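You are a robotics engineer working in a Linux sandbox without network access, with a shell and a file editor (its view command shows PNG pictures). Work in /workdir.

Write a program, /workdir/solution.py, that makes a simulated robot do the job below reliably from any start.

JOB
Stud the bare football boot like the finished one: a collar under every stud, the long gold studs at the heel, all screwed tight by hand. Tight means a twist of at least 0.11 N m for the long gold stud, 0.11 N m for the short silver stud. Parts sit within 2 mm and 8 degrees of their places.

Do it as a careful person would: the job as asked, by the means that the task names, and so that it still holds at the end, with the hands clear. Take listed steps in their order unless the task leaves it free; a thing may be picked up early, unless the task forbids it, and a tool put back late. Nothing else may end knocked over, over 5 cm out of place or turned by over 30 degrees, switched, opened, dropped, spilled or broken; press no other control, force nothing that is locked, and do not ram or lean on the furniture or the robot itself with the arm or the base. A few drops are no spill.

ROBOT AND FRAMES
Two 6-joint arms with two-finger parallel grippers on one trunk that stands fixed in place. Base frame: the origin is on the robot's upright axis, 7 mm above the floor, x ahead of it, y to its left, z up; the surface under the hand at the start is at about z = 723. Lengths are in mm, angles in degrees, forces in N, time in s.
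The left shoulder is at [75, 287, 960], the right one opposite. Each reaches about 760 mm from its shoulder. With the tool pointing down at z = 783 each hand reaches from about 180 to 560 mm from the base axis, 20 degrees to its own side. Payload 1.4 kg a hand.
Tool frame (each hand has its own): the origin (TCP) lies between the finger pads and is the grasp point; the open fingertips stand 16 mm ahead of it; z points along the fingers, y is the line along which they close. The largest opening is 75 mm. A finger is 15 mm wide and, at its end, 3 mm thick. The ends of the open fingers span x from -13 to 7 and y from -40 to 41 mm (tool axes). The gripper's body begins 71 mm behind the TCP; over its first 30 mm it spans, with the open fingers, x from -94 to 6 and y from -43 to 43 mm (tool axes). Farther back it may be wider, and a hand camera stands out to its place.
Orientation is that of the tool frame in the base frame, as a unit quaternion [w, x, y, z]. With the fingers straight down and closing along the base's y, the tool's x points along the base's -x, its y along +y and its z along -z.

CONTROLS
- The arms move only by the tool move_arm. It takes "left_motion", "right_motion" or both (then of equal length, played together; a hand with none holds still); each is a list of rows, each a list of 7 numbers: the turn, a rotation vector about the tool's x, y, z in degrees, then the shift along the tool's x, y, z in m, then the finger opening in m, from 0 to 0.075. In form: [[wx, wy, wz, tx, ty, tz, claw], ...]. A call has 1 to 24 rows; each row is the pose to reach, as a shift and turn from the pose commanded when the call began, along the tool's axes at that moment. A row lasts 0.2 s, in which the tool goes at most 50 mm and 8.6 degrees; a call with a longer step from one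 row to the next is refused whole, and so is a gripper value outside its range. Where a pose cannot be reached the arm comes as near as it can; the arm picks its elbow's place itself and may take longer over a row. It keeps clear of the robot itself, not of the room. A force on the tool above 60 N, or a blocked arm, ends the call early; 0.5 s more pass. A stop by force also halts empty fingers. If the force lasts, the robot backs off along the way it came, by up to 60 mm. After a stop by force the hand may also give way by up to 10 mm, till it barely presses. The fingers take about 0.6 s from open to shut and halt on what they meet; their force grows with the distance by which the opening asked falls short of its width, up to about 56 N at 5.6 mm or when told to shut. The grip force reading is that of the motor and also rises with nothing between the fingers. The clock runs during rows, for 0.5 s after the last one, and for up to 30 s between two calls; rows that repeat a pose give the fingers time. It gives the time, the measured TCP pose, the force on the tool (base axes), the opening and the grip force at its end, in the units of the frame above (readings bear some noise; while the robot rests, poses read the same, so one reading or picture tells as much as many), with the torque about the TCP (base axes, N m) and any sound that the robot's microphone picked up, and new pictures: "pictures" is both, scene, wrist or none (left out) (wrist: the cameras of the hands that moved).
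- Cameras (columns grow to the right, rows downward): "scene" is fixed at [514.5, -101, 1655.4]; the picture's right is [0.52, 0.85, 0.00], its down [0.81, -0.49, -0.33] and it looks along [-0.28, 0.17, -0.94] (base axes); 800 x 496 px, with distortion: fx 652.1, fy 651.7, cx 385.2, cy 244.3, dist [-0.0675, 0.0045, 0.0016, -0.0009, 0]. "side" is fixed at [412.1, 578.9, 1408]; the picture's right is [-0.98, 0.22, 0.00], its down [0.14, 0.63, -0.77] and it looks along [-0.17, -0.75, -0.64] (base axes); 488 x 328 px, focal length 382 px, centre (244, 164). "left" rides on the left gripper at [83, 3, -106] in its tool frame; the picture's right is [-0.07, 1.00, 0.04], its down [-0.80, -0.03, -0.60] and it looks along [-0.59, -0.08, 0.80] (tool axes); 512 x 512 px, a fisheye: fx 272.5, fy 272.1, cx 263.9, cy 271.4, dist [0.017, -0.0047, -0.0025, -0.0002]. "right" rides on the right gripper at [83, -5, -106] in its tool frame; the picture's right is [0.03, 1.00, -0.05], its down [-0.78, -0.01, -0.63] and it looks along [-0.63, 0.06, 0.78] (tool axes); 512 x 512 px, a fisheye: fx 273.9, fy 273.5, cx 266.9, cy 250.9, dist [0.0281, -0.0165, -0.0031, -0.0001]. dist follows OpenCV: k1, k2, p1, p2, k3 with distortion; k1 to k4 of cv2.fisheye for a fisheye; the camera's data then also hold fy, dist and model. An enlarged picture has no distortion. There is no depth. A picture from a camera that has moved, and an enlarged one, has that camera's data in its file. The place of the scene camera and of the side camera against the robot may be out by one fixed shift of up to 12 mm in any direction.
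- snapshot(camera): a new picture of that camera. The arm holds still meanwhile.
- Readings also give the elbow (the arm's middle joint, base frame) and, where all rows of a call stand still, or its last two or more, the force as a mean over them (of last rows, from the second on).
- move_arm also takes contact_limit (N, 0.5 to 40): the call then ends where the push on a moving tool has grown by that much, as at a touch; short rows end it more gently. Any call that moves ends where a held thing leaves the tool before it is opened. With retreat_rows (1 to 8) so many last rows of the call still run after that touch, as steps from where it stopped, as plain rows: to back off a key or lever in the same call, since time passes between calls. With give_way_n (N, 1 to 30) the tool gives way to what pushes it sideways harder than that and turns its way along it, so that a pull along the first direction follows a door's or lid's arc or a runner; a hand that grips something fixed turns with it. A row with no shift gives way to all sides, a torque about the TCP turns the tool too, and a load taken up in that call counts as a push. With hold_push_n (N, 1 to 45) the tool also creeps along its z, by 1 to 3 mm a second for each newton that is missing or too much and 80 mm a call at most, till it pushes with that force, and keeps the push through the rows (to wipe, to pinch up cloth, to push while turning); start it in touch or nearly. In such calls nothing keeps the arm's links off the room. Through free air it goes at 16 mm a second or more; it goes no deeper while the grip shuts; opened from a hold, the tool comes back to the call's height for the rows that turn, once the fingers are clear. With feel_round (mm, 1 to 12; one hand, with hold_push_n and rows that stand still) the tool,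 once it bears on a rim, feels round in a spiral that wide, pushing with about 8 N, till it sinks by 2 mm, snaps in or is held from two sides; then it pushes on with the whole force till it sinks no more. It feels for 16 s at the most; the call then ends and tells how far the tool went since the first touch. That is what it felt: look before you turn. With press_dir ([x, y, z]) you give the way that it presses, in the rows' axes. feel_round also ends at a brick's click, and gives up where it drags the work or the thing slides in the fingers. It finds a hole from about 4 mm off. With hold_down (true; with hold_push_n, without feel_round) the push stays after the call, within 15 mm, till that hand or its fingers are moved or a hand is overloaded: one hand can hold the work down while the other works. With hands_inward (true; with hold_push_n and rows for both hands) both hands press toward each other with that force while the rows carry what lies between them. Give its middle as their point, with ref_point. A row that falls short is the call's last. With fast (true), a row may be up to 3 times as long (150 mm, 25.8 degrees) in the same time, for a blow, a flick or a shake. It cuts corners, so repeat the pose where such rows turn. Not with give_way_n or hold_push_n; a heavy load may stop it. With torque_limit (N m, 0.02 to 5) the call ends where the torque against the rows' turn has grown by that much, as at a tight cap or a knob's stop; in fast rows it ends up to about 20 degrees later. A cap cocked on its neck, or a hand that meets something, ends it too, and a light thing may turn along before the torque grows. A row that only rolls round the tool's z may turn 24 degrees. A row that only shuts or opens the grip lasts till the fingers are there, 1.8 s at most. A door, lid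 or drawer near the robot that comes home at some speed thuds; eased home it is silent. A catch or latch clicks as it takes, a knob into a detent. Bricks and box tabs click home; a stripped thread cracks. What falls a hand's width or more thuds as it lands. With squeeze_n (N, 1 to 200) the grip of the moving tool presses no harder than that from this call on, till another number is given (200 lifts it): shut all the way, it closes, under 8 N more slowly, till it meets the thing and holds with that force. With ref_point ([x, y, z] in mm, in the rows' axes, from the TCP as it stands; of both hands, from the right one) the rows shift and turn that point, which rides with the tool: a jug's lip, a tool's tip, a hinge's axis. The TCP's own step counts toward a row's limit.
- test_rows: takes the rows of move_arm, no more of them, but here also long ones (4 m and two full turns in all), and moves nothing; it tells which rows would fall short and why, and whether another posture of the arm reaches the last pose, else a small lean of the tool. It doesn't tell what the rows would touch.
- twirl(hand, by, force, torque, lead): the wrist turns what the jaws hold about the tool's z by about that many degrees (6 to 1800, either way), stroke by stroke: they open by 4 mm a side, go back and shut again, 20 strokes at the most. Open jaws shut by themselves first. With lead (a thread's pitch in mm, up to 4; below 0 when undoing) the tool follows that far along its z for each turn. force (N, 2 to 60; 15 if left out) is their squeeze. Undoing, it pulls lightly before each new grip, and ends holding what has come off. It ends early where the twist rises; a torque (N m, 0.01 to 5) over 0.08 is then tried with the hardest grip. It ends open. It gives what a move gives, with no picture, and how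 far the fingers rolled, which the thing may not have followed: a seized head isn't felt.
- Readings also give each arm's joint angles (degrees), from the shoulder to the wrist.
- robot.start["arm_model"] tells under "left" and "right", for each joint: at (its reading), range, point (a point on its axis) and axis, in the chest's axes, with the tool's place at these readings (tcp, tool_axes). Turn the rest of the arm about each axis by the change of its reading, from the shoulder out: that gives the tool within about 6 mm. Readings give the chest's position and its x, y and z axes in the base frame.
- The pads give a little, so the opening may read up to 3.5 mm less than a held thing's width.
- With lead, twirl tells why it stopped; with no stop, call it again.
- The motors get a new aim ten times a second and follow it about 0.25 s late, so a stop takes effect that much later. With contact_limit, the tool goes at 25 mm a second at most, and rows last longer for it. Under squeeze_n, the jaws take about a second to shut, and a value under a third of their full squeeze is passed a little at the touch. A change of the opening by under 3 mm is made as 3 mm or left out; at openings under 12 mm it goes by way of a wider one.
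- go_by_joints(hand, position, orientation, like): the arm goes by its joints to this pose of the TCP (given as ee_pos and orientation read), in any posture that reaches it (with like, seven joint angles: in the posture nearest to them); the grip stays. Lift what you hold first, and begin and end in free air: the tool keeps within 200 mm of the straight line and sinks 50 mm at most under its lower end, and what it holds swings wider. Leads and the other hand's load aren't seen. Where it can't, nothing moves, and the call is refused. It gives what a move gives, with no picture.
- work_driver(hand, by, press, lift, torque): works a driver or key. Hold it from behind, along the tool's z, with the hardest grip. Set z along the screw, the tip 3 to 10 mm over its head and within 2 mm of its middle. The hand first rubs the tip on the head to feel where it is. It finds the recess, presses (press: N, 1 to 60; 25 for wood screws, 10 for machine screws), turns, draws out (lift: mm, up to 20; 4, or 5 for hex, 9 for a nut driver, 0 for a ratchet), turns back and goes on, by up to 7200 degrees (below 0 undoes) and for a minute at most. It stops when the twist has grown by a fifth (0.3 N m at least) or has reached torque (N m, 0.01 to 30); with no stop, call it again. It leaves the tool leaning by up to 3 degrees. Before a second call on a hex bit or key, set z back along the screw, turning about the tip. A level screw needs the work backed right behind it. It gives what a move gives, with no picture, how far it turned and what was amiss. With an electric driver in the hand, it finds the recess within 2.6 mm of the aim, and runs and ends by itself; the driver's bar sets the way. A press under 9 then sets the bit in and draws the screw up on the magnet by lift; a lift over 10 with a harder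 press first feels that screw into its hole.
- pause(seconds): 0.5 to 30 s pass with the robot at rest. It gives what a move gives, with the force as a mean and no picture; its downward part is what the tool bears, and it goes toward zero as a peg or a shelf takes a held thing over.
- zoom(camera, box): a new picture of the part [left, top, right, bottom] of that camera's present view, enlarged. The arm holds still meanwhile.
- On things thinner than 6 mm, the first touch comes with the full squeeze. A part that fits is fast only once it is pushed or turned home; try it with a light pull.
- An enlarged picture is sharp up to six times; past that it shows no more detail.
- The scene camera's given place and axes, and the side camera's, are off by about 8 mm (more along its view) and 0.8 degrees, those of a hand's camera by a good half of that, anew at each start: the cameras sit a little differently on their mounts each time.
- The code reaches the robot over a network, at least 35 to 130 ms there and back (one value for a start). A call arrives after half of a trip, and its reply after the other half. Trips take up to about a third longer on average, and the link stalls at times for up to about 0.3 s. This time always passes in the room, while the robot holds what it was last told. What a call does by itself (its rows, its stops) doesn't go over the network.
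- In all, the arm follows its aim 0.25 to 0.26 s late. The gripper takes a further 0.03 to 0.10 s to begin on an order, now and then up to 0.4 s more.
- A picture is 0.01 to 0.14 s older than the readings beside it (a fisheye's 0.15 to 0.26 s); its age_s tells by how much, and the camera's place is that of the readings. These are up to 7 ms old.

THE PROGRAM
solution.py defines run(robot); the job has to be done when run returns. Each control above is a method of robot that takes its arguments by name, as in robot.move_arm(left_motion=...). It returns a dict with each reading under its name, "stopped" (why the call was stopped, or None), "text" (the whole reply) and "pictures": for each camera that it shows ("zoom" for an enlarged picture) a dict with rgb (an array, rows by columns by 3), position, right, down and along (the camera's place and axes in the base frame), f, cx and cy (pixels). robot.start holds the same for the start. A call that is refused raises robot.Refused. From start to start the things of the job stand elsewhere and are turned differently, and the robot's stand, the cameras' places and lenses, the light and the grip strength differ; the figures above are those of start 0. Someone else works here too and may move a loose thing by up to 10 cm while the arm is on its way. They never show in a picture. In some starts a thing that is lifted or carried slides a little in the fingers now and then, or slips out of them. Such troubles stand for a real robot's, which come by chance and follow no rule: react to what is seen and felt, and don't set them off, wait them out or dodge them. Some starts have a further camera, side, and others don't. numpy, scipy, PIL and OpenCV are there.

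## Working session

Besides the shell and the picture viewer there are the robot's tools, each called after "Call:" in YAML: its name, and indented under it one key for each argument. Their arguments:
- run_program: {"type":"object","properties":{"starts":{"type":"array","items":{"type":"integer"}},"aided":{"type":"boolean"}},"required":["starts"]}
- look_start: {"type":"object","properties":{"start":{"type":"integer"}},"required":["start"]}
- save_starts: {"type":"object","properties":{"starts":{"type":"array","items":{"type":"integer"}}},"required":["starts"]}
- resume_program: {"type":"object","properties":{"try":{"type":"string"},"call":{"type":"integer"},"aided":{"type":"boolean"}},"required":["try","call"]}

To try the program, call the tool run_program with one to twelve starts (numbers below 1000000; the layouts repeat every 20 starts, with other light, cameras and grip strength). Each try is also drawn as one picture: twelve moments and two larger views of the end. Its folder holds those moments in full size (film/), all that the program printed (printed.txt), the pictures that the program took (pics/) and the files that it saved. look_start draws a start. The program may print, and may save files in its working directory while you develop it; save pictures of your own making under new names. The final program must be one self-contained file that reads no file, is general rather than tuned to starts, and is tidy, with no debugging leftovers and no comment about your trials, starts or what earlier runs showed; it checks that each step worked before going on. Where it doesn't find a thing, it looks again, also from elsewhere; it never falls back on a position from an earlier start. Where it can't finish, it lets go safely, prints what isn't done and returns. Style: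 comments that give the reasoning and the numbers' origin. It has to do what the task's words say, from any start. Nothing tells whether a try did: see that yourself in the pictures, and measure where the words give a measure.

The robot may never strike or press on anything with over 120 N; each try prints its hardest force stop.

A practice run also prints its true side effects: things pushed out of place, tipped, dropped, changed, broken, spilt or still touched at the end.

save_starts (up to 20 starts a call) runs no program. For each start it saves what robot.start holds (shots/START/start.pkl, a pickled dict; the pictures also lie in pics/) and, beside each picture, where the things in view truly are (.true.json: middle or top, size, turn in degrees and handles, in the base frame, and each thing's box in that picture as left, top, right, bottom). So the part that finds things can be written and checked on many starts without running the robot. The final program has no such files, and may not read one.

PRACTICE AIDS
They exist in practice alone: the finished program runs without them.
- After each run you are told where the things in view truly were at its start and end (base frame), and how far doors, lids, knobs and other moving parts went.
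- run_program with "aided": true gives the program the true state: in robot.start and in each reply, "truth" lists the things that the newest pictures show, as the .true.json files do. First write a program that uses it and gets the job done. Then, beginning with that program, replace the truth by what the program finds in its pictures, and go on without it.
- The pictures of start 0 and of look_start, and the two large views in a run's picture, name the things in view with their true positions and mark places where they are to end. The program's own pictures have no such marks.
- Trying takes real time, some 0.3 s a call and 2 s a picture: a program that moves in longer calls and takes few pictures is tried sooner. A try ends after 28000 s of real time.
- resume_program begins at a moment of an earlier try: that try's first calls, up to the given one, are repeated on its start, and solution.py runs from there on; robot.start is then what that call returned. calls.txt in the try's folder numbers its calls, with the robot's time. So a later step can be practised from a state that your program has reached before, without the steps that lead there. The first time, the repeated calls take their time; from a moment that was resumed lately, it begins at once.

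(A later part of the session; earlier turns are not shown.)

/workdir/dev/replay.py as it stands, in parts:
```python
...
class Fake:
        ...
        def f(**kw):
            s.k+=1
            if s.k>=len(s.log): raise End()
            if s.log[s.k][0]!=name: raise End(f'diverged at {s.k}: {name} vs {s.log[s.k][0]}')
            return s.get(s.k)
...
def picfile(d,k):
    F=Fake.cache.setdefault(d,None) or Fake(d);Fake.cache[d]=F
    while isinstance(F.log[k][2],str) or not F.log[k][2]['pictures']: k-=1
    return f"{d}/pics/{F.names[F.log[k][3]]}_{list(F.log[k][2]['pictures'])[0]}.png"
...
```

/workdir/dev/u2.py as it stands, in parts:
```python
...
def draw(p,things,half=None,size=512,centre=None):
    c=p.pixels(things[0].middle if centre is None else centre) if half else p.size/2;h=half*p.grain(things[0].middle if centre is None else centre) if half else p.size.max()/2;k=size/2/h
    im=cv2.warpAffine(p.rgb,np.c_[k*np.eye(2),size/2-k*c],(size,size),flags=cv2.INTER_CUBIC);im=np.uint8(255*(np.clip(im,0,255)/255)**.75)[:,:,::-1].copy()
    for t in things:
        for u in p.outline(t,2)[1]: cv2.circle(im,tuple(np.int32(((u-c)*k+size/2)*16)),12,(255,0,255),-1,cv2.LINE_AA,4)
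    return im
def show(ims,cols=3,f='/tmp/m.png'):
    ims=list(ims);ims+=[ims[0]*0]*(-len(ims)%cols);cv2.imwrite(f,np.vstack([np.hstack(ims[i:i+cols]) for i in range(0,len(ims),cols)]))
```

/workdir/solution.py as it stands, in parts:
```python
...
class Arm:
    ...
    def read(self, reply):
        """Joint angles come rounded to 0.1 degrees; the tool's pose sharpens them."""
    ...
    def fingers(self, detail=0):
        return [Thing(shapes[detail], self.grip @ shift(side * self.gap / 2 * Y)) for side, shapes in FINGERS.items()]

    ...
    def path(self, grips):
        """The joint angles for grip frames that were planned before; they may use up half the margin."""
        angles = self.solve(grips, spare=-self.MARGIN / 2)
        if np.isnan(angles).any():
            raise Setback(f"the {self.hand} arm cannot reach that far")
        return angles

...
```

Call:
run_program:
  starts: [20,21,22,23,24,25,26,27,28,29,30,31]

```text
start 20: the program ran to its end; ended at 2710 s after 1674 calls; force stops 0; side effects: none; picture: runs/018_start20/film.png
truly, at the start (base frame, mm): stud collar middle [343.0, 180.0, 742.0], turned -97.0 degrees; stud collar middle [336.0, 126.0, 742.0], turned -97.0 degrees; stud collar middle [329.0, 72.0, 742.0], turned -97.0 degrees; stud collar middle [397.0, 173.0, 742.0], turned -97.0 degrees; stud collar middle [390.0, 120.0, 742.0], turned -97.0 degrees; stud collar middle [383.0, 66.0, 742.0], turned -97.0 degrees; long gold stud middle [311.0, -54.0, 738.0], turned 3.0 degrees; long gold stud middle [289.0, -174.0, 738.0], turned -48.0 degrees; short silver stud middle [387.0, -4.0, 738.0], turned 84.0 degrees; short silver stud middle [300.0, -93.0, 738.0], turned -96.0 degrees; short silver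 stud middle [374.0, -149.0, 738.0], turned 73.0 degrees; short silver stud middle [386.0, -196.0, 738.0], turned 112.0 degrees; bare football boot middle [489.0, -111.0, 810.0], turned -97.0 degrees; finished football boot middle [527.0, 197.0, 821.0], turned -97.0 degrees; boot work board middle [433.0, 45.0, 734.0], turned -97.0 degrees
truly, at the end (base frame, mm): stud collar middle [515.0, -142.0, 889.0], turned -141.0 degrees; stud collar middle [453.0, -184.0, 889.0], turned -143.0 degrees; stud collar middle [479.0, -13.0, 889.0], turned -78.0 degrees; stud collar middle [506.0, -191.0, 889.0], turned -97.0 degrees; stud collar middle [522.0, -18.0, 889.0], turned -83.0 degrees; stud collar middle [456.0, -135.0, 889.0], turned -127.0 degrees; long gold stud middle [480.0, -13.0, 897.0], turned -146.0 degrees; long gold stud middle [522.0, -18.0, 897.0], turned 81.0 degrees; short silver stud middle [515.0, -142.0, 895.0], turned 148.0 degrees; short silver stud middle [506.0, -190.0, 895.0], turned 49.0 degrees; short silver stud middle [456.0, -135.0, 895.0], turned 161.0 degrees; short silver stud middle [453.0, -184.0, 895.0], turned 126.0 degrees
far heel: long gold stud on its collar, twisted with 0.34 N m
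near heel: long gold stud on its collar, twisted with 0.37 N m
far middle: short silver stud on its collar, twisted with 0.37 N m
far toe: the board is not where it was
far toe: the short silver stud cannot be brought to its socket the way it is held
far toe: short silver stud on its collar, twisted with 0.36 N m
near middle: short silver stud on its collar, twisted with 0.37 N m
near toe: short silver stud on its collar, twisted with 0.39 N m
All six studs are on their collars and tight.

start 21: the program ran to its end; ended at 391 s after 306 calls; force stops 0; side effects: fb collar4 is still touched; picture: runs/018_start21/film.png
truly, at the start (base frame, mm): stud collar middle [301.0, 141.0, 743.0], turned -92.0 degrees; stud collar middle [299.0, 90.0, 743.0], turned -92.0 degrees; stud collar middle [297.0, 38.0, 743.0], turned -92.0 degrees; stud collar middle [353.0, 140.0, 743.0], turned -92.0 degrees; stud collar middle [351.0, 88.0, 743.0], turned -92.0 degrees; stud collar middle [349.0, 36.0, 743.0], turned -92.0 degrees; long gold stud middle [235.0, 11.0, 731.0], turned 57.0 degrees; long gold stud middle [352.0, -238.0, 739.0], turned -55.0 degrees; short silver stud middle [351.0, -25.0, 739.0], turned -52.0 degrees; short silver stud middle [355.0, -158.0, 739.0], turned 37.0 degrees; short silver stud middle [278.0, -132.0, 739.0], turned -71.0 degrees; short silver stud middle [333.0, -325.0, 731.0], turned 79.0 degrees; bare football boot middle [464.0, -124.0, 809.0], turned -92.0 degrees; finished football boot middle [475.0, 173.0, 819.0], turned -92.0 degrees; boot work board middle [398.0, 20.0, 735.0], turned -92.0 degrees
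truly, at the end (base frame, mm): stud collar middle [301.0, 141.0, 743.0], turned -92.0 degrees; stud collar middle [299.0, 90.0, 743.0], turned -92.0 degrees; stud collar middle [297.0, 38.0, 743.0], turned -92.0 degrees; stud collar middle [353.0, 140.0, 743.0], turned -92.0 degrees; stud collar middle [202.0, -450.0, 1037.0], turned -179.0 degrees; stud collar middle [487.0, -33.0, 884.0], turned -115.0 degrees; long gold stud middle [235.0, 11.0, 731.0], turned 57.0 degrees; long gold stud middle [352.0, -238.0, 739.0], turned -55.0 degrees; short silver stud middle [351.0, -25.0, 739.0], turned -52.0 degrees; short silver stud middle [355.0, -157.0, 739.0], turned 37.0 degrees; short silver stud middle [278.0, -132.0, 739.0], turned -71.0 degrees; short silver stud middle [333.0, -325.0, 731.0], turned 79.0 degrees
near heel: the board is not where it was
near heel: there is no place to put the collar down
near heel: there is no place to put the collar down
near heel: the collar cannot be brought to its socket the way it is held
near heel: there is no place to put the collar down
near heel: the collar cannot be brought to its socket the way it is held
far middle: there is no place to put the collar down
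far middle: the collar cannot be brought to its socket the way it is held
^^^^^^^
RuntimeError: too many setbacks

start 22: the program ran to its end; ended at 662 s after 438 calls; force stops 0; side effects: none; picture: runs/018_start22/film.png
truly, at the start (base frame, mm): stud collar middle [321.0, 116.0, 746.0], turned -101.0 degrees; stud collar middle [310.0, 63.0, 746.0], turned -101.0 degrees; stud collar middle [299.0, 11.0, 746.0], turned -101.0 degrees; stud collar middle [373.0, 105.0, 746.0], turned -101.0 degrees; stud collar middle [363.0, 53.0, 746.0], turned -101.0 degrees; stud collar middle [352.0, 0.0, 746.0], turned -101.0 degrees; long gold stud middle [261.0, -97.0, 741.0], turned 56.0 degrees; long gold stud middle [340.0, -226.0, 741.0], turned -31.0 degrees; short silver stud middle [278.0, -26.0, 741.0], turned -114.0 degrees; short silver stud middle [289.0, -153.0, 750.0], turned -101.0 degrees; short silver stud middle [226.0, -218.0, 741.0], turned 53.0 degrees; short silver stud middle [226.0, -269.0, 741.0], turned -100.0 degrees; bare football boot middle [443.0, -182.0, 813.0], turned -101.0 degrees; finished football boot middle [503.0, 119.0, 824.0], turned -101.0 degrees; boot work board middle [400.0, -24.0, 737.0], turned -101.0 degrees
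truly, at the end (base frame, mm): stud collar middle [481.0, -94.0, 891.0], turned -144.0 degrees; stud collar middle [453.0, -262.0, 891.0], turned -164.0 degrees; stud collar middle [299.0, 11.0, 746.0], turned -101.0 degrees; stud collar middle [408.0, -204.0, 891.0], turned -133.0 degrees; stud collar middle [441.0, -85.0, 891.0], turned -120.0 degrees; stud collar middle [465.0, -215.0, 891.0], turned -154.0 degrees; long gold stud middle [261.0, -97.0, 741.0], turned 56.0 degrees; long gold stud middle [340.0, -226.0, 741.0], turned -31.0 degrees; short silver stud middle [278.0, -26.0, 741.0], turned -114.0 degrees; short silver stud middle [289.0, -153.0, 749.0], turned -101.0 degrees; short silver stud middle [226.0, -218.0, 741.0], turned 53.0 degrees; short silver stud middle [226.0, -269.0, 741.0], turned -100.0 degrees; boot work board middle [400.0, -24.0, 737.0], turned -101.0 degrees; bare football boot middle [443.0, -182.0, 813.0], turned -101.0 degrees; finished football boot middle [503.0, 119.0, 824.0], turned -101.0 degrees
far heel: a collar is no longer where it was seen
far heel: a collar is no longer where it was seen
far heel: a collar is no longer where it was seen
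far heel: a collar is no longer where it was seen
near heel: a collar is no longer where it was seen
near heel: a collar is no longer where it was seen
far toe: a collar is no longer where it was seen
near toe: a collar is no longer where it was seen
^^^^^^^
RuntimeError: too many setbacks

start 23: the program ran to its end; ended at 2256 s after 1408 calls; force stops 0; side effects: none; picture: runs/018_start23/film.png
truly, at the start (base frame, mm): stud collar middle [380.0, 53.0, 748.0], turned -99.0 degrees; stud collar middle [371.0, 1.0, 748.0], turned -99.0 degrees; stud collar middle [363.0, -52.0, 748.0], turned -99.0 degrees; stud collar middle [432.0, 44.0, 748.0], turned -99.0 degrees; stud collar middle [423.0, -8.0, 748.0], turned -99.0 degrees; stud collar middle [415.0, -60.0, 748.0], turned -99.0 degrees; long gold stud middle [421.0, -145.0, 744.0], turned 75.0 degrees; long gold stud middle [304.0, -318.0, 744.0], turned 35.0 degrees; short silver stud middle [296.0, -42.0, 735.0], turned 156.0 degrees; short silver stud middle [360.0, -213.0, 751.0], turned -99.0 degrees; short silver stud middle [332.0, -248.0, 749.0], turned 176.0 degrees; short silver stud middle [298.0, -392.0, 735.0], turned -131.0 degrees; bare football boot middle [512.0, -236.0, 814.0], turned -99.0 degrees; boot work board middle [463.0, -82.0, 739.0], turned -99.0 degrees; finished football boot middle [559.0, 63.0, 825.0], turned -99.0 degrees
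truly, at the end (base frame, mm): stud collar middle [523.0, -313.0, 891.0], turned -153.0 degrees; stud collar middle [472.0, -305.0, 891.0], turned -147.0 degrees; stud collar middle [545.0, -146.0, 891.0], turned -100.0 degrees; stud collar middle [505.0, -139.0, 891.0], turned -154.0 degrees; stud collar middle [534.0, -267.0, 891.0], turned -140.0 degrees; stud collar middle [476.0, -257.0, 891.0], turned -145.0 degrees; long gold stud middle [504.0, -139.0, 899.0], turned -137.0 degrees; long gold stud middle [545.0, -146.0, 899.0], turned -144.0 degrees; short silver stud middle [524.0, -313.0, 896.0], turned -134.0 degrees; short silver stud middle [534.0, -266.0, 896.0], turned 72.0 degrees; short silver stud middle [477.0, -257.0, 896.0], turned -11.0 degrees; short silver stud middle [472.0, -305.0, 896.0], turned -144.0 degrees
far heel: long gold stud on its collar, twisted with 0.34 N m
far middle: short silver stud on its collar, twisted with 0.37 N m
near heel: long gold stud on its collar, twisted with 0.38 N m
far toe: the fingers did not get down to their place
far toe: the fingers did not get down to their place
far toe: short silver stud on its collar, twisted with 0.38 N m
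near middle: short silver stud on its collar, twisted with 0.38 N m
near toe: short silver stud on its collar, twisted with 0.34 N m
All six studs are on their collars and tight.

start 24: the program ran to its end; ended at 950 s after 702 calls; force stops 0; side effects: the hand isn't clear of fb collar4; picture: runs/018_start24/film.png
truly, at the start (base frame, mm): stud collar middle [398.0, 39.0, 742.0], turned -99.0 degrees; stud collar middle [390.0, -11.0, 742.0], turned -99.0 degrees; stud collar middle [383.0, -62.0, 742.0], turned -99.0 degrees; stud collar middle [449.0, 32.0, 742.0], turned -99.0 degrees; stud collar middle [441.0, -19.0, 742.0], turned -144.0 degrees; stud collar middle [433.0, -70.0, 742.0], turned -99.0 degrees; long gold stud middle [447.0, -182.0, 738.0], turned -9.0 degrees; long gold stud middle [395.0, -296.0, 738.0], turned -15.0 degrees; short silver stud middle [331.0, -135.0, 732.0], turned -112.0 degrees; short silver stud middle [412.0, -260.0, 738.0], turned -125.0 degrees; short silver stud middle [341.0, -273.0, 738.0], turned 155.0 degrees; short silver stud middle [421.0, -380.0, 738.0], turned 111.0 degrees; bare football boot middle [529.0, -240.0, 807.0], turned -99.0 degrees; boot work board middle [480.0, -91.0, 734.0], turned -99.0 degrees; finished football boot middle [572.0, 51.0, 818.0], turned -99.0 degrees
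truly, at the end (base frame, mm): stud collar middle [497.0, -263.0, 882.0], turned -137.0 degrees; stud collar middle [542.0, -316.0, 882.0], turned -143.0 degrees; stud collar middle [522.0, -148.0, 882.0], turned -102.0 degrees; stud collar middle [562.0, -154.0, 882.0], turned -124.0 degrees; stud collar middle [441.0, -19.0, 742.0], turned -144.0 degrees; stud collar middle [552.0, -271.0, 882.0], turned -128.0 degrees; long gold stud middle [447.0, -182.0, 738.0], turned -9.0 degrees; long gold stud middle [395.0, -296.0, 738.0], turned -15.0 degrees; short silver stud middle [331.0, -135.0, 732.0], turned -112.0 degrees; short silver stud middle [412.0, -260.0, 738.0], turned -125.0 degrees; short silver stud middle [341.0, -273.0, 738.0], turned 155.0 degrees; short silver stud middle [421.0, -380.0, 738.0], turned 111.0 degrees; boot work board middle [480.0, -91.0, 734.0], turned -99.0 degrees; finished football boot middle [572.0, 51.0, 818.0], turned -99.0 degrees; bare football boot middle [529.0, -240.0, 807.0], turned -99.0 degrees
far heel: the right hand's camera did not make out the board and its fingertips
far heel: the right hand's camera did not make out the board and its fingertips
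far heel: the right hand's camera did not make out the board and its fingertips
far heel: the right hand's camera did not make out the board and its fingertips
near heel: the fingers did not get down to their place
near middle: a collar is no longer where it was seen
near middle: a collar is no longer where it was seen
near toe: the board is not where it was
^^^^^^^
RuntimeError: too many setbacks

start 25: the program ran to its end; ended at 2119 s after 1547 calls; force stops 0; side effects: none; picture: runs/018_start25/film.png
truly, at the start (base frame, mm): stud collar middle [413.0, -1.0, 751.0], turned -101.0 degrees; stud collar middle [403.0, -52.0, 751.0], turned -101.0 degrees; stud collar middle [392.0, -104.0, 751.0], turned -101.0 degrees; stud collar middle [464.0, -11.0, 751.0], turned -101.0 degrees; stud collar middle [454.0, -62.0, 751.0], turned -101.0 degrees; stud collar middle [444.0, -114.0, 751.0], turned -101.0 degrees; long gold stud middle [318.0, -140.0, 738.0], turned -112.0 degrees; long gold stud middle [395.0, -378.0, 747.0], turned 119.0 degrees; short silver stud middle [464.0, -214.0, 747.0], turned -89.0 degrees; short silver stud middle [417.0, -254.0, 747.0], turned -172.0 degrees; short silver stud middle [417.0, -325.0, 747.0], turned 128.0 degrees; short silver stud middle [376.0, -418.0, 747.0], turned 127.0 degrees; bare football boot middle [534.0, -292.0, 817.0], turned -101.0 degrees; boot work board middle [491.0, -138.0, 743.0], turned -101.0 degrees; finished football boot middle [592.0, 3.0, 828.0], turned -101.0 degrees
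truly, at the end (base frame, mm): stud collar middle [531.0, -197.0, 893.0], turned -130.0 degrees; stud collar middle [570.0, -207.0, 893.0], turned -101.0 degrees; stud collar middle [496.0, -312.0, 893.0], turned -134.0 degrees; stud collar middle [537.0, -371.0, 893.0], turned -148.0 degrees; stud collar middle [488.0, -359.0, 893.0], turned -138.0 degrees; stud collar middle [551.0, -326.0, 893.0], turned -149.0 degrees; long gold stud middle [570.0, -206.0, 901.0], turned -12.0 degrees; long gold stud middle [384.0, -373.0, 747.0], turned 140.0 degrees; short silver stud middle [551.0, -325.0, 899.0], turned 0.0 degrees; short silver stud middle [538.0, -371.0, 899.0], turned -2.0 degrees; short silver stud middle [706.0, -424.0, 738.0], turned -64.0 degrees; short silver stud middle [376.0, -417.0, 747.0], turned 127.0 degrees; bare football boot middle [529.0, -292.0, 817.0], turned -103.0 degrees; boot work board middle [491.0, -137.0, 743.0], turned -101.0 degrees
near toe: a collar did not stay on its socket
far heel: long gold stud on its collar, twisted with 0.26 N m
far middle: a short silver stud is not on its socket
far middle: short silver stud on its collar, twisted with 0.28 N m
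far toe: short silver stud on its collar, twisted with 0.30 N m
near heel: a long gold stud is no longer where it was seen
near heel: no hand can get at a long gold stud
near heel: no loose long gold stud is to be seen
near heel: no hand can get at a long gold stud
near heel: a long gold stud is no longer where it was seen
near heel: no hand can get at a long gold stud
^^^^^^^
RuntimeError: too many setbacks

start 26: the program ran to its end; ended at 795 s after 476 calls; force stops 0; side effects: none; picture: runs/018_start26/film.png
truly, at the start (base frame, mm): stud collar middle [422.0, 165.0, 746.0], turned -81.0 degrees; stud collar middle [431.0, 111.0, 746.0], turned -81.0 degrees; stud collar middle [439.0, 57.0, 746.0], turned -81.0 degrees; stud collar middle [476.0, 174.0, 746.0], turned -81.0 degrees; stud collar middle [484.0, 120.0, 746.0], turned -81.0 degrees; stud collar middle [493.0, 66.0, 746.0], turned -81.0 degrees; long gold stud middle [513.0, -22.0, 741.0], turned 36.0 degrees; long gold stud middle [586.0, -248.0, 741.0], turned -124.0 degrees; short silver stud middle [378.0, 61.0, 732.0], turned 61.0 degrees; short silver stud middle [525.0, -104.0, 741.0], turned -163.0 degrees; short silver stud middle [539.0, -155.0, 741.0], turned 140.0 degrees; short silver stud middle [548.0, -261.0, 741.0], turned -68.0 degrees; finished football boot middle [595.0, 234.0, 826.0], turned -81.0 degrees; boot work board middle [548.0, 60.0, 737.0], turned -81.0 degrees; bare football boot middle [645.0, -75.0, 814.0], turned -81.0 degrees
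truly, at the end (base frame, mm): stud collar middle [422.0, 165.0, 746.0], turned -81.0 degrees; stud collar middle [431.0, 111.0, 746.0], turned -81.0 degrees; stud collar middle [439.0, 57.0, 746.0], turned -81.0 degrees; stud collar middle [476.0, 174.0, 746.0], turned -81.0 degrees; stud collar middle [484.0, 120.0, 746.0], turned -81.0 degrees; stud collar middle [493.0, 66.0, 746.0], turned -81.0 degrees; long gold stud middle [513.0, -22.0, 741.0], turned 36.0 degrees; long gold stud middle [586.0, -248.0, 741.0], turned -124.0 degrees; short silver stud middle [378.0, 61.0, 732.0], turned 61.0 degrees; short silver stud middle [525.0, -104.0, 741.0], turned -163.0 degrees; short silver stud middle [539.0, -155.0, 741.0], turned 140.0 degrees; short silver stud middle [548.0, -261.0, 741.0], turned -68.0 degrees; finished football boot middle [595.0, 234.0, 826.0], turned -81.0 degrees; boot work board middle [548.0, 60.0, 737.0], turned -81.0 degrees; bare football boot middle [645.0, -75.0, 814.0], turned -81.0 degrees
far heel: the left hand's camera did not make out the board and its fingertips
far heel: the left hand's camera did not make out the board and its fingertips
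far heel: the left hand's camera did not make out the board and its fingertips
far heel: the left hand's camera did not make out the board and its fingertips
far heel: the left hand's camera did not make out the board and its fingertips
far heel: the left hand's camera did not make out the board and its fingertips
far middle: the left hand's camera did not make out the board and its fingertips
far middle: the left hand's camera did not make out the board and its fingertips
^^^^^^^
RuntimeError: too many setbacks

start 27: the program ran to its end; ended at 406 s after 242 calls; force stops 0; side effects: none; picture: runs/018_start27/film.png
truly, at the start (base frame, mm): stud collar middle [315.0, 115.0, 751.0], turned -82.0 degrees; stud collar middle [323.0, 62.0, 751.0], turned -82.0 degrees; stud collar middle [330.0, 9.0, 751.0], turned -82.0 degrees; stud collar middle [368.0, 123.0, 751.0], turned -82.0 degrees; stud collar middle [376.0, 70.0, 751.0], turned -82.0 degrees; stud collar middle [383.0, 17.0, 751.0], turned -82.0 degrees; long gold stud middle [395.0, -105.0, 747.0], turned 38.0 degrees; long gold stud middle [453.0, -228.0, 747.0], turned 67.0 degrees; short silver stud middle [271.0, -46.0, 738.0], turned 2.0 degrees; short silver stud middle [342.0, -132.0, 747.0], turned 155.0 degrees; short silver stud middle [402.0, -170.0, 747.0], turned 42.0 degrees; short silver stud middle [464.0, -286.0, 747.0], turned -164.0 degrees; finished football boot middle [486.0, 179.0, 829.0], turned -82.0 degrees; bare football boot middle [529.0, -125.0, 818.0], turned -82.0 degrees; boot work board middle [437.0, 10.0, 743.0], turned -82.0 degrees
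truly, at the end (base frame, mm): stud collar middle [315.0, 115.0, 751.0], turned -82.0 degrees; stud collar middle [323.0, 62.0, 751.0], turned -82.0 degrees; stud collar middle [330.0, 9.0, 751.0], turned -82.0 degrees; stud collar middle [368.0, 123.0, 751.0], turned -82.0 degrees; stud collar middle [376.0, 70.0, 751.0], turned -82.0 degrees; stud collar middle [383.0, 17.0, 751.0], turned -82.0 degrees; long gold stud middle [395.0, -105.0, 747.0], turned 38.0 degrees; long gold stud middle [453.0, -228.0, 747.0], turned 67.0 degrees; short silver stud middle [271.0, -46.0, 738.0], turned 2.0 degrees; short silver stud middle [342.0, -132.0, 747.0], turned 155.0 degrees; short silver stud middle [402.0, -170.0, 747.0], turned 42.0 degrees; short silver stud middle [464.0, -286.0, 747.0], turned -164.0 degrees; boot work board middle [437.0, 10.0, 743.0], turned -82.0 degrees; finished football boot middle [486.0, 179.0, 829.0], turned -82.0 degrees; bare football boot middle [529.0, -125.0, 818.0], turned -82.0 degrees
far heel: a collar is no longer where it was seen
far heel: a collar is no longer where it was seen
far heel: a collar is no longer where it was seen
far heel: a collar is no longer where it was seen
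far heel: a collar is no longer where it was seen
far heel: a collar is no longer where it was seen
far middle: a collar is no longer where it was seen
far middle: a collar is no longer where it was seen
^^^^^^^
RuntimeError: too many setbacks

start 28: the program ran to its end; ended at 1820 s after 1080 calls; force stops 0; side effects: the hand isn't clear of fb stud3; picture: runs/018_start28/film.png
truly, at the start (base frame, mm): stud collar middle [280.0, 140.0, 748.0], turned -83.0 degrees; stud collar middle [287.0, 87.0, 748.0], turned -83.0 degrees; stud collar middle [294.0, 33.0, 748.0], turned 134.0 degrees; stud collar middle [334.0, 147.0, 748.0], turned -83.0 degrees; stud collar middle [340.0, 94.0, 748.0], turned -83.0 degrees; stud collar middle [347.0, 40.0, 748.0], turned -83.0 degrees; long gold stud middle [307.0, -70.0, 744.0], turned 23.0 degrees; long gold stud middle [373.0, -180.0, 744.0], turned 145.0 degrees; short silver stud middle [246.0, -31.0, 735.0], turned -50.0 degrees; short silver stud middle [305.0, -114.0, 744.0], turned -141.0 degrees; short silver stud middle [308.0, -159.0, 744.0], turned -44.0 degrees; short silver stud middle [296.0, -238.0, 744.0], turned 83.0 degrees; bare football boot middle [492.0, -104.0, 815.0], turned -83.0 degrees; finished football boot middle [453.0, 202.0, 827.0], turned -83.0 degrees; boot work board middle [400.0, 32.0, 739.0], turned -83.0 degrees
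truly, at the end (base frame, mm): stud collar middle [476.0, -183.0, 894.0], turned -133.0 degrees; stud collar middle [459.0, -12.0, 894.0], turned -106.0 degrees; stud collar middle [525.0, -128.0, 894.0], turned 97.0 degrees; stud collar middle [501.0, -7.0, 894.0], turned -78.0 degrees; stud collar middle [528.0, -177.0, 894.0], turned -70.0 degrees; stud collar middle [467.0, -135.0, 894.0], turned -107.0 degrees; long gold stud middle [285.0, 209.0, 744.0], turned -5.0 degrees; long gold stud middle [501.0, -7.0, 902.0], turned 30.0 degrees; short silver stud middle [246.0, -31.0, 735.0], turned -50.0 degrees; short silver stud middle [528.0, -176.0, 899.0], turned 30.0 degrees; short silver stud middle [308.0, -159.0, 744.0], turned -44.0 degrees; short silver stud middle [525.0, -128.0, 899.0], turned 30.0 degrees; bare football boot middle [492.0, -103.0, 815.0], turned -83.0 degrees; boot work board middle [401.0, 33.0, 739.0], turned -83.0 degrees; finished football boot middle [453.0, 202.0, 827.0], turned -83.0 degrees
far heel: long gold stud on its collar, twisted with 0.29 N m
far middle: the right arm did not get to its aim: out of reach
far middle: short silver stud on its collar, twisted with 0.22 N m
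near heel: the board is not where it was
near heel: the board is not where it was
near heel: the board is not where it was
near heel: the board is not where it was
near heel: the board is not where it was
near heel: the board is not where it was
far toe: the right arm did not get to its aim: out of reach
^^^^^^^
RuntimeError: too many setbacks

start 29: the program ran to its end; ended at 2573 s after 1716 calls; force stops 0; side effects: fb stud5 is still touched; picture: runs/018_start29/film.png
truly, at the start (base frame, mm): stud collar middle [293.0, 12.0, 754.0], turned 53.0 degrees; stud collar middle [287.0, -42.0, 754.0], turned -96.0 degrees; stud collar middle [281.0, -96.0, 754.0], turned -96.0 degrees; stud collar middle [347.0, 6.0, 754.0], turned -96.0 degrees; stud collar middle [341.0, -48.0, 754.0], turned -96.0 degrees; stud collar middle [335.0, -102.0, 754.0], turned -96.0 degrees; long gold stud middle [331.0, -224.0, 750.0], turned 17.0 degrees; long gold stud middle [317.0, -380.0, 750.0], turned 140.0 degrees; short silver stud middle [282.0, -134.0, 750.0], turned 140.0 degrees; short silver stud middle [353.0, -278.0, 750.0], turned 86.0 degrees; short silver stud middle [238.0, -306.0, 750.0], turned 132.0 degrees; short silver stud middle [302.0, -414.0, 750.0], turned -64.0 degrees; bare football boot middle [442.0, -278.0, 822.0], turned -96.0 degrees; boot work board middle [385.0, -122.0, 746.0], turned -96.0 degrees; finished football boot middle [477.0, 31.0, 833.0], turned -96.0 degrees
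truly, at the end (base frame, mm): stud collar middle [467.0, -359.0, 901.0], turned -7.0 degrees; stud collar middle [431.0, -184.0, 901.0], turned -127.0 degrees; stud collar middle [414.0, -307.0, 901.0], turned 178.0 degrees; stud collar middle [473.0, -311.0, 901.0], turned -142.0 degrees; stud collar middle [414.0, -356.0, 901.0], turned -148.0 degrees; stud collar middle [472.0, -187.0, 901.0], turned -111.0 degrees; long gold stud middle [473.0, -187.0, 909.0], turned 151.0 degrees; long gold stud middle [430.0, -184.0, 909.0], turned 160.0 degrees; short silver stud middle [473.0, -311.0, 907.0], turned 169.0 degrees; short silver stud middle [414.0, -356.0, 907.0], turned -166.0 degrees; short silver stud middle [467.0, -359.0, 907.0], turned 174.0 degrees; short silver stud middle [412.0, -305.0, 920.0], turned 125.0 degrees; bare football boot middle [445.0, -280.0, 822.0], turned -94.0 degrees; boot work board middle [388.0, -122.0, 746.0], turned -96.0 degrees; finished football boot middle [479.0, 31.0, 833.0], turned -96.0 degrees
far heel: long gold stud on its collar, twisted with 0.29 N m
far middle: short silver stud on its collar, twisted with 0.35 N m
far toe: short silver stud on its collar, twisted with 0.31 N m
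near heel: long gold stud on its collar, twisted with 0.28 N m
near toe: a short silver stud is no longer where it was seen
near toe: the right arm did not get to its aim: stopped in row 15 (right hand): the held thing left the tool; the commanded pose is now the measured one
near toe: the right arm did not get to its aim: out of reach
near toe: the fingers did not get down to their place
near toe: the fingers did not get down to their place
near toe: the fingers did not get down to their place
near middle: the fingers did not get down to their place
near middle: a collar is gone from its socket
^^^^^^^
RuntimeError: too many setbacks

start 30: the program ran to its end; ended at 1690 s after 1332 calls; force stops 0; side effects: none; picture: runs/018_start30/film.png
truly, at the start (base frame, mm): stud collar middle [347.0, 123.0, 756.0], turned -78.0 degrees; stud collar middle [357.0, 73.0, 756.0], turned -78.0 degrees; stud collar middle [368.0, 23.0, 756.0], turned -78.0 degrees; stud collar middle [397.0, 134.0, 756.0], turned -78.0 degrees; stud collar middle [408.0, 83.0, 756.0], turned -78.0 degrees; stud collar middle [418.0, 33.0, 756.0], turned -78.0 degrees; long gold stud middle [412.0, -84.0, 762.0], turned 156.0 degrees; long gold stud middle [398.0, -256.0, 752.0], turned 8.0 degrees; short silver stud middle [443.0, -77.0, 752.0], turned -125.0 degrees; short silver stud middle [372.0, -158.0, 752.0], turned -157.0 degrees; short silver stud middle [429.0, -168.0, 760.0], turned -78.0 degrees; short silver stud middle [564.0, -298.0, 743.0], turned -96.0 degrees; finished football boot middle [507.0, 195.0, 831.0], turned -78.0 degrees; bare football boot middle [567.0, -94.0, 821.0], turned -78.0 degrees; boot work board middle [470.0, 29.0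, 748.0], turned -78.0 degrees
truly, at the end (base frame, mm): stud collar middle [543.0, -125.0, 895.0], turned -111.0 degrees; stud collar middle [567.0, 0.0, 895.0], turned -142.0 degrees; stud collar middle [556.0, -170.0, 895.0], turned -105.0 degrees; stud collar middle [598.0, -113.0, 895.0], turned -79.0 degrees; stud collar middle [527.0, -8.0, 895.0], turned -96.0 degrees; stud collar middle [605.0, -159.0, 895.0], turned -104.0 degrees; long gold stud middle [567.0, 0.0, 903.0], turned 141.0 degrees; long gold stud middle [397.0, -256.0, 752.0], turned 8.0 degrees; short silver stud middle [383.0, -362.0, 743.0], turned 103.0 degrees; short silver stud middle [519.0, -312.0, 743.0], turned 57.0 degrees; short silver stud middle [599.0, -113.0, 902.0], turned -100.0 degrees; short silver stud middle [564.0, -298.0, 743.0], turned -96.0 degrees; boot work board middle [470.0, 29.0, 748.0], turned -78.0 degrees; finished football boot middle [507.0, 195.0, 831.0], turned -78.0 degrees; bare football boot middle [566.0, -93.0, 821.0], turned -78.0 degrees
far heel: the right hand's camera did not make out the board and its fingertips
far heel: long gold stud on its collar, twisted with 0.26 N m
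far middle: a short silver stud is not on its socket
far middle: a short silver stud is not on its socket
far middle: the fingers did not get down to their place
far middle: a collar is gone from its socket
far middle: no loose collar is to be seen
far middle: no loose collar is to be seen
far middle: no loose collar is to be seen
^^^^^^^
RuntimeError: too many setbacks

start 31: the program ran to its end; ended at 414 s after 264 calls; force stops 0; side effects: none; picture: runs/018_start31/film.png
truly, at the start (base frame, mm): stud collar middle [296.0, 258.0, 754.0], turned -82.0 degrees; stud collar middle [304.0, 204.0, 754.0], turned -82.0 degrees; stud collar middle [312.0, 151.0, 754.0], turned -82.0 degrees; stud collar middle [350.0, 266.0, 754.0], turned -82.0 degrees; stud collar middle [358.0, 212.0, 754.0], turned -82.0 degrees; stud collar middle [366.0, 159.0, 754.0], turned -82.0 degrees; long gold stud middle [309.0, 22.0, 750.0], turned 167.0 degrees; long gold stud middle [430.0, -78.0, 750.0], turned 35.0 degrees; short silver stud middle [264.0, 34.0, 741.0], turned 63.0 degrees; short silver stud middle [358.0, -9.0, 758.0], turned -82.0 degrees; short silver stud middle [364.0, -54.0, 758.0], turned -25.0 degrees; short silver stud middle [346.0, -141.0, 750.0], turned -30.0 degrees; finished football boot middle [469.0, 323.0, 833.0], turned -82.0 degrees; boot work board middle [419.0, 151.0, 746.0], turned -82.0 degrees; bare football boot middle [514.0, 16.0, 822.0], turned -82.0 degrees
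truly, at the end (base frame, mm): stud collar middle [296.0, 258.0, 754.0], turned -82.0 degrees; stud collar middle [304.0, 204.0, 754.0], turned -82.0 degrees; stud collar middle [312.0, 151.0, 754.0], turned -82.0 degrees; stud collar middle [350.0, 266.0, 754.0], turned -82.0 degrees; stud collar middle [358.0, 212.0, 754.0], turned -82.0 degrees; stud collar middle [366.0, 159.0, 754.0], turned -82.0 degrees; long gold stud middle [309.0, 22.0, 750.0], turned 167.0 degrees; long gold stud middle [430.0, -78.0, 750.0], turned 35.0 degrees; short silver stud middle [264.0, 34.0, 741.0], turned 63.0 degrees; short silver stud middle [358.0, -9.0, 758.0], turned -82.0 degrees; short silver stud middle [364.0, -54.0, 758.0], turned -25.0 degrees; short silver stud middle [346.0, -141.0, 750.0], turned -30.0 degrees; boot work board middle [419.0, 151.0, 746.0], turned -82.0 degrees; bare football boot middle [514.0, 16.0, 822.0], turned -82.0 degrees; finished football boot middle [469.0, 323.0, 833.0], turned -82.0 degrees
far heel: a collar is no longer where it was seen
far heel: a collar is no longer where it was seen
far heel: a collar is no longer where it was seen
far heel: a collar is no longer where it was seen
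far heel: a collar is no longer where it was seen
far heel: a collar is no longer where it was seen
near heel: a collar is no longer where it was seen
near heel: a collar is no longer where it was seen
^^^^^^^
RuntimeError: too many setbacks
```

```bash
cd /workdir; cat dev/replay.py; for s in 22 27 31; do echo == $s; grep -E "SURVEY|examine|found" runs/018_start$s/trace.txt | head -9 | sed -E 's/ +/ /g' | cut -c1-200; done
```

```text
from u2 import *
class End(Exception): pass
class Fake:
    class Refused(Exception): pass
    def __init__(s,d,upto=10**9,fake=1):
        s.d=d;s.log=pickle.load(open(d+'/log.pkl','rb'))[:upto+1];s.k=0;s.fake=fake;s.names=sorted({f.split('_')[0] for f in os.listdir(d+'/pics')},key=int);s.start=s.get(0)
    def get(s,k):
        name,kw,o,n=s.log[k]
        if isinstance(o,str): raise s.Refused(o)
        o=dict(o);o['pictures']={c:dict(p,rgb=cv2.imread(f'{s.d}/pics/{s.names[n]}_{c}.png')[:,:,::-1]) for c,p in o['pictures'].items()};return o
    def __getattr__(s,name):
        def f(**kw):
            s.k+=1
            if s.k>=len(s.log): raise End()
            if s.log[s.k][0]!=name: raise End(f'diverged at {s.k}: {name} vs {s.log[s.k][0]}')
            return s.get(s.k)
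        return f
def replay(d,upto=10**9,fake=1,src=None):
    """runs the program on a recorded try; returns (globals, {function name: locals}) at the point where it stops"""
    g={};exec(compile(open(src or (d+'/solution.py' if os.path.exists(d+'/solution.py') else '/workdir/solution.py')).read(),'sol','exec'),g);L={}
    try: g['run'](Fake(d,upto,fake))
    except Exception as e:
        if not isinstance(e,End): import traceback;traceback.print_exc()
        elif e.args: print(e)
        tb=e.__traceback__
        while tb: L[tb.tb_frame.f_code.co_name]=dict(tb.tb_frame.f_locals);tb=tb.tb_next
    return g,L
def picfile(d,k):
    F=Fake.cache.setdefault(d,None) or Fake(d);Fake.cache[d]=F
    while isinstance(F.log[k][2],str) or not F.log[k][2]['pictures']: k-=1
    return f"{d}/pics/{F.names[F.log[k][3]]}_{list(F.log[k][2]['pictures'])[0]}.png"
Fake.cache={}
def sheet(d,ks,cols=3,size=450,gamma=.75):
    ims=[]
    for k in ks:
        im=cv2.imread(picfile(d,k));f=size/max(im.shape);im=cv2.resize(im,None,fx=f,fy=f,interpolation=cv2.INTER_AREA);o=np.zeros((size,size,3),np.uint8);o[:im.shape[0],:im.shape[1]]=255*(im/255)**gamma
        cv2.putText(o,str(k),(4,16),0,.5,(0,255,255),1);ims.append(o)
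    show(ims,cols)
if __name__=='__main__': sheet('/workdir/runs/'+sys.argv[1],[int(a) for a in sys.argv[4:]],int(sys.argv[2]),int(sys.argv[3]))
== 22
[28] SURVEY right 7 scale 100.86 board [390.19 -22.01 733.25 -0.13 0.46 -11.01] eye [ 0.87 8.7 5.56 0.05 0.63 -0.05] fr [0.41 1.16 1.07 1.01 0.85 0.7 ]
[46] found scene long gold stud [ -18.86 -208.12 6. ] [-0.33 -0.94 -0.02] 55.50
[46] found scene long gold stud [-120.8 -97.91 6.02] [ 0.92 -0.39 -0.01] 41.85
[46] found scene short silver stud [-123.47 -271.85 6.05] [-1. -0.03 -0.07] 37.20
[46] found scene short silver stud [-129.19 -223.47 6.08] [ 0.89 -0.45 0.01] 33.20
[46] found scene short silver stud [ -82.26 -147.19 15.95] [ 0.02 -0.02 1. ] 27.25
[46] found scene short silver stud [-120.95 -25.09 6.08] [-0.97 0.24 -0.02] 21.25
[51] examine collar 8.50 [ 1.48 3.65 -0.99] [0. 0. 1.] [0.36 0.93 0.04]
[72] found scene long gold stud [ -18.88 -208.11 6. ] [-0.33 -0.94 -0.02] 56.50
== 27
[46] SURVEY right 11 scale 100.29 board [447.88 10.48 741.71 0.05 -0.15 8.32] eye [ 0.01 5.56 -0.46 -0.78 0.12 -0.27] fr [0.48 1.22 1.05 1.09 1.03 0.96]
[68] found scene long gold stud [ -56.61 -107.45 6.04] [ 0.5 -0.87 -0. ] 59.00
[68] found scene short silver stud [-170.92 -34.15 -2.67] [-0.11 -0.99 -0. ] 55.15
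[68] found scene short silver stud [ -58.2 -173.98 6.05] [ 0.56 -0.83 0.02] 53.90
[68] found scene long gold stud [ -16.64 -236.2 6.01] [ 0.86 -0.51 0.02] 51.50
[68] found scene short silver stud [-111.96 -124.56 6.06] [ 0.55 0.84 -0. ] 47.75
[68] found scene short silver stud [ -14.92 -292.64 6.02] [-0.13 0.99 0.01] 44.50
[72] examine collar 0.00 [0. 0. 4.] [0. 0. 1.] [0. 0. 1.]
[93] found scene short silver stud [-170.91 -34.15 -2.67] [-0.11 -0.99 -0. ] 58.65
== 31
[32] SURVEY right 8 scale 102.02 board [402.77 156.95 743.06 -0.18 0.11 8.42] eye [ 5.15 -0.73 3.69 0.21 -0.45 -0.01] fr [0.44 1.25 1.08 1.04 1.02 0.86]
[57] found scene long gold stud [-125.26 -111.37 6.03] [ 0.37 0.93 -0.04] 56.30
[57] found scene short silver stud [-165.51 -94.18 -2.63] [ 0.82 -0.57 -0.01] 51.55
[57] found scene long gold stud [ -22.32 -225.43 6.06] [ 0.47 -0.88 -0.03] 51.15
[57] found scene short silver stud [-113.95 -276.07 6.06] [-0.63 -0.78 -0. ] 45.30
[57] found scene short silver stud [ -82.35 -147.54 15.97] [ 0.03 -0. 1. ] 35.45
[57] found scene short silver stud [ -82.29 -192.01 15.98] [ 0.03 -0.01 1. ] 31.65
[61] examine collar 0.00 [0. 0. 4.] [0. 0. 1.] [0. 0. 1.]
[86] found scene long gold stud [-125.3 -111.38 6.05] [ 0.36 0.93 -0.04] 55.65
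```

```bash
cd /workdir && ls runs/018_start22 | head -20; for s in 20 21 22 23 24 25 26 27 28 29 30 31; do [ -f runs/018_start$s/solution.py ] || cp solution.py runs/018_start$s/; done
cat > dev/ms.py <<'E'
# dev/ms.py cols size RUN:call ...   montage over several runs
from replay import *
ims=[];size=int(sys.argv[2]);d=None
for a in sys.argv[3:]:
    if ':' in a: r,a=a.split(':');d=glob.glob('/workdir/runs/*_start'+r);d=sorted(d)[-1]
    im=cv2.imread(picfile(d,int(a)));f=size/max(im.shape);im=cv2.resize(im,None,fx=f,fy=f,interpolation=cv2.INTER_AREA);o=np.zeros((size,size,3),np.uint8);o[:im.shape[0],:im.shape[1]]=255*(im/255)**.75
    cv2.putText(o,r+':'+a,(4,16),0,.5,(0,255,255),1);ims.append(o)
show(ims,int(sys.argv[1]))
E
grep -E "examine collar [0-9]\." runs/018_start24/trace.txt | cut -c1-60; dev/py dev/ms.py 3 340 22:51 27:72 31:61 22:50 27:71 31:60
```

```text
calls.txt
film
film.png
log.pkl
pics
printed.txt
solution.py
trace.txt
[563]   examine collar 0.00 [0. 0. 4.] [-0.42 -0.91  0.  ] [
[593]   examine collar 5.30 [ -5.57 -22.73   4.8 ] [ 0.   -0
```

View /tmp/m.png

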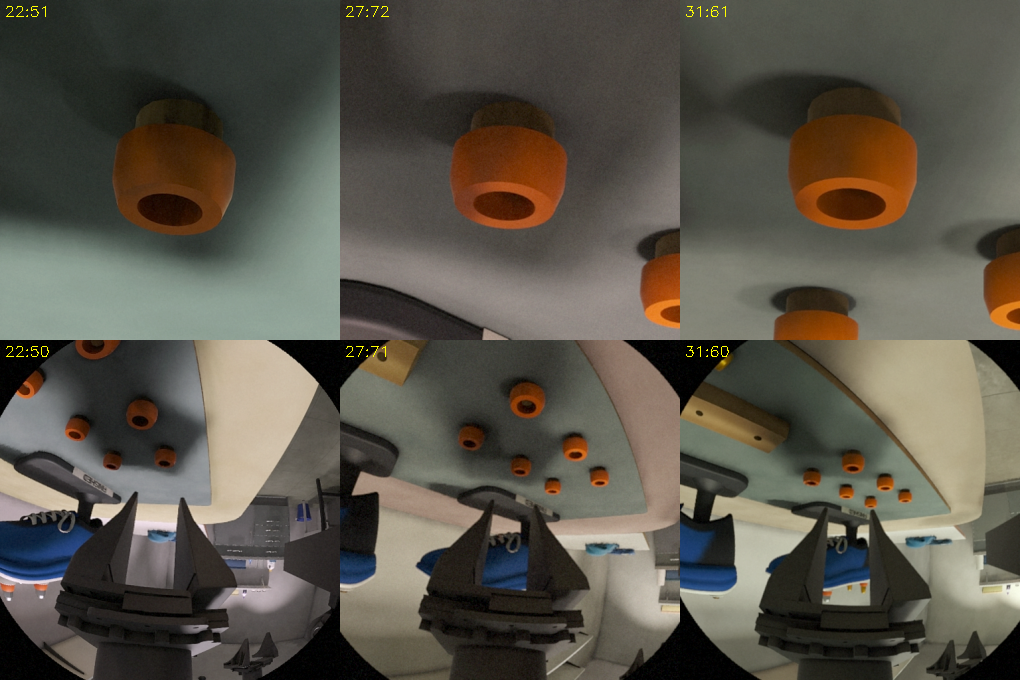

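```bash
cd /workdir && cat > dev/mkds.py <<'E'
# replays runs and stores, per picture, the camera frame and the bench state -> views.pkl
from replay import *
from multiprocessing import Pool
def one(d):
    if os.path.exists(d+'/views.pkl'): return
    g={};exec(compile(open(d+'/solution.py').read(),'sol','exec'),g);V={};F=Fake(d);old=g['Bench'].picture
    T=lambda t:t and (t.shape.name,t.frame)
    def picture(b,name,point=None,radius=0):
        p=old(b,name,point,radius)
        if V: l=V[max(V)];l['frame']=l.pop('p').frame
        V[F.k]=dict(p=p,name=name,point=point,before=p.frame,loose=[T(t) for t in b.loose],fitted={(int(k[0]),k[1].name):t.frame for k,t in b.fitted.items()},held=T(b.carried) if b.held else None,
                    arms={h:(a.grip,a.gap,a.angles) for h,a in b.arms.items()},values=b.calibration.values.copy(),working=b.working and b.working.hand)
        return p
    g['Bench'].picture=picture;g['print']=lambda *a:None
    try: g['run'](F)
    except Exception as e: print(d,repr(e)[:80])
    l=V[max(V)];l['frame']=l.pop('p').frame
    pickle.dump(V,open(d+'/views.pkl','wb'));print(d,len(V),F.k,len(F.log),flush=True)
if __name__=='__main__': Pool(2).map(one,sys.argv[1:],1)
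E
nohup dev/py dev/mkds.py /workdir/runs/018_start{27,31,21,22,24,26,30,25,28,29,20,23} > /tmp/mkds.log 2>&1 &
sleep 5; for s in 24 26 30; do echo == $s; grep -E "SURVEY|SETBACK" runs/018_start$s/trace.txt | head -5 | sed -E 's/ +/ /g' | cut -c1-200; done; sed -n 1,22p runs/018_start26/calls.txt | cut -c1-110
```

```text
== 24
[63] SETBACK the right hand's camera did not make out the board and its fingertips
[118] SETBACK the right hand's camera did not make out the board and its fingertips
[174] SETBACK the right hand's camera did not make out the board and its fingertips
[222] SETBACK the right hand's camera did not make out the board and its fingertips
[256] SURVEY right 9 scale 96.50 board [469.39 -88.92 729.73 -0.2 0.4 -8.13] eye [ 1.01 -2.27 -1.72 -0.02 -0.55 0.46] fr [0.39 1.15 1. 0.92 1.24 0.96]
== 26
[31] SURVEY right 8 scale 102.53 board [549.01 56.45 735.19 -0.02 0.43 8.81] eye [ 4.63 0.79 -1.11 -0.12 -0.13 -0.21] fr [0.49 1.29 1.09 1.07 1.07 0.91]
[101] SETBACK the left hand's camera did not make out the board and its fingertips
[151] SETBACK the left hand's camera did not make out the board and its fingertips
[201] SETBACK the left hand's camera did not make out the board and its fingertips
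[253] SETBACK the left hand's camera did not make out the board and its fingertips
== 30
[48] SETBACK the right hand's camera did not make out the board and its fingertips
[75] SURVEY right 7 scale 96.60 board [462.05 27.86 746.51 -0.17 -0.04 11.87] eye [ 3.54 -1.78 8.72 -0.4 -0.36 0. ] fr [0.4 1.41 0.89 0.86 1.12 1. ]
[617] SETBACK a short silver stud is not on its socket
[777] SETBACK a short silver stud is not on its socket
[853] SETBACK the fingers did not get down to their place
1 2.4 s move_arm
2 3.8 s go_by_joints
3 6.2 s move_arm
4 7.5 s go_by_joints
5 8.7 s move_arm
6 9.8 s move_arm
7 9.9 s snapshot
8 13.3 s move_arm
9 17.7 s move_arm
10 17.8 s snapshot
11 18.1 s zoom
12 21.9 s move_arm
13 22.0 s snapshot
14 22.3 s zoom
15 26.5 s move_arm
16 26.6 s snapshot
17 26.7 s zoom
18 29.3 s move_arm
19 29.4 s snapshot
20 29.7 s zoom
21 32.3 s move_arm
22 32.4 s snapshot
```

```bash
cd /workdir && z(){ grep zoom runs/018_start$1/calls.txt | awk -v a=$2 '$1>a{print $1}' | head -$3 | tr '\n' ' '; }; dev/py dev/ms.py 4 300 24:$(z 24 0 4) 26:$(z 26 54 4) 30:$(z 30 0 4)
```

```text
(no output)
```

View /tmp/m.png

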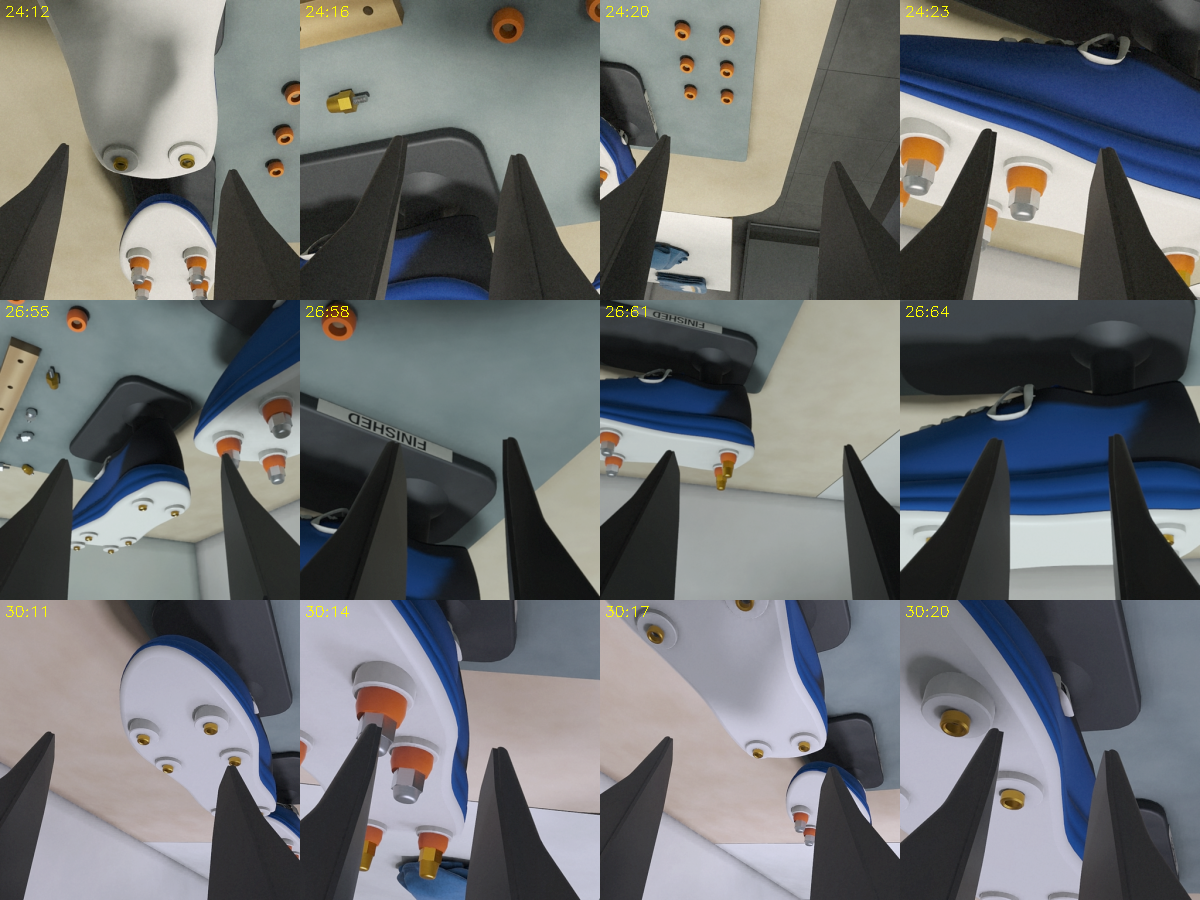

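```bash
cd /workdir && cat > /tmp/a.py <<'E'
from replay import *
ims=[]
for s,upto in ((24,63),(26,101),(30,48)):
    d=f'/workdir/runs/018_start{s}';g={};exec(compile(open(d+'/solution.py').read(),'sol','exec'),g);F=Fake(d,upto);B=g['Bench'];o=[];n0=len(ims)
    for nm in ('find_board','take_bearings','see_fingertips'):
        def w(f,nm=nm):
            def h(*a):
                r=f(*a);o.append(nm[0]+str(int(r)))
                if nm[0]=='s' and not r and len(ims)<n0+3 and F.k>upto-50:
                    b,arm=a;p=LAST[0];ims.append(draw(p,arm.fingers(1),size=380))
                return r
            return h
        setattr(B,nm,w(getattr(B,nm)))
    LAST=[0];op=B.picture
    def pic(*a,op=op): LAST[0]=op(*a);return LAST[0]
    B.picture=pic
    try: g['run'](F)
    except End: pass
    print(s,' '.join(o))
if ims: show(ims,3)
E
dev/py /tmp/a.py
```

```text
far heel: the right hand's camera did not make out the board and its fingertips
24 f0 t15 f1 t20 f1 s0 t20 f1 s0 t19 f1 s1 t16 s0 t20 s0 t11 s0 t21 s0 t20 s0 t16 s0 t18 s0 t19 s0 t14 s0 t16 s0 t10 s0 t19 s0 t14 s0
far heel: the left hand's camera did not make out the board and its fingertips
26 t23 f1 t17 f1 s0 t18 f1 s1 f0 s1 t23 f1 s1 t16 s1 t21 t21 t18 t23 t23 t22 t17 f1 s0 t14 f1 s1 t15 s1 t19 s0 t11 s0 t18 s0 t12 s0 t19 s0 t13 s0 t20 s0 t13 s0 t19 s0 t13 s0 t24 s0 t13 s0 t18 s0
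far heel: the right hand's camera did not make out the board and its fingertips
30 t18 f1 f0 s0 f0 s1 f0 s0 f0 s1 f0 s0 f0 s1 f0 s0 f0 s1 f0 f0 f0 f0 f0 f0 f0 t18 f1
```

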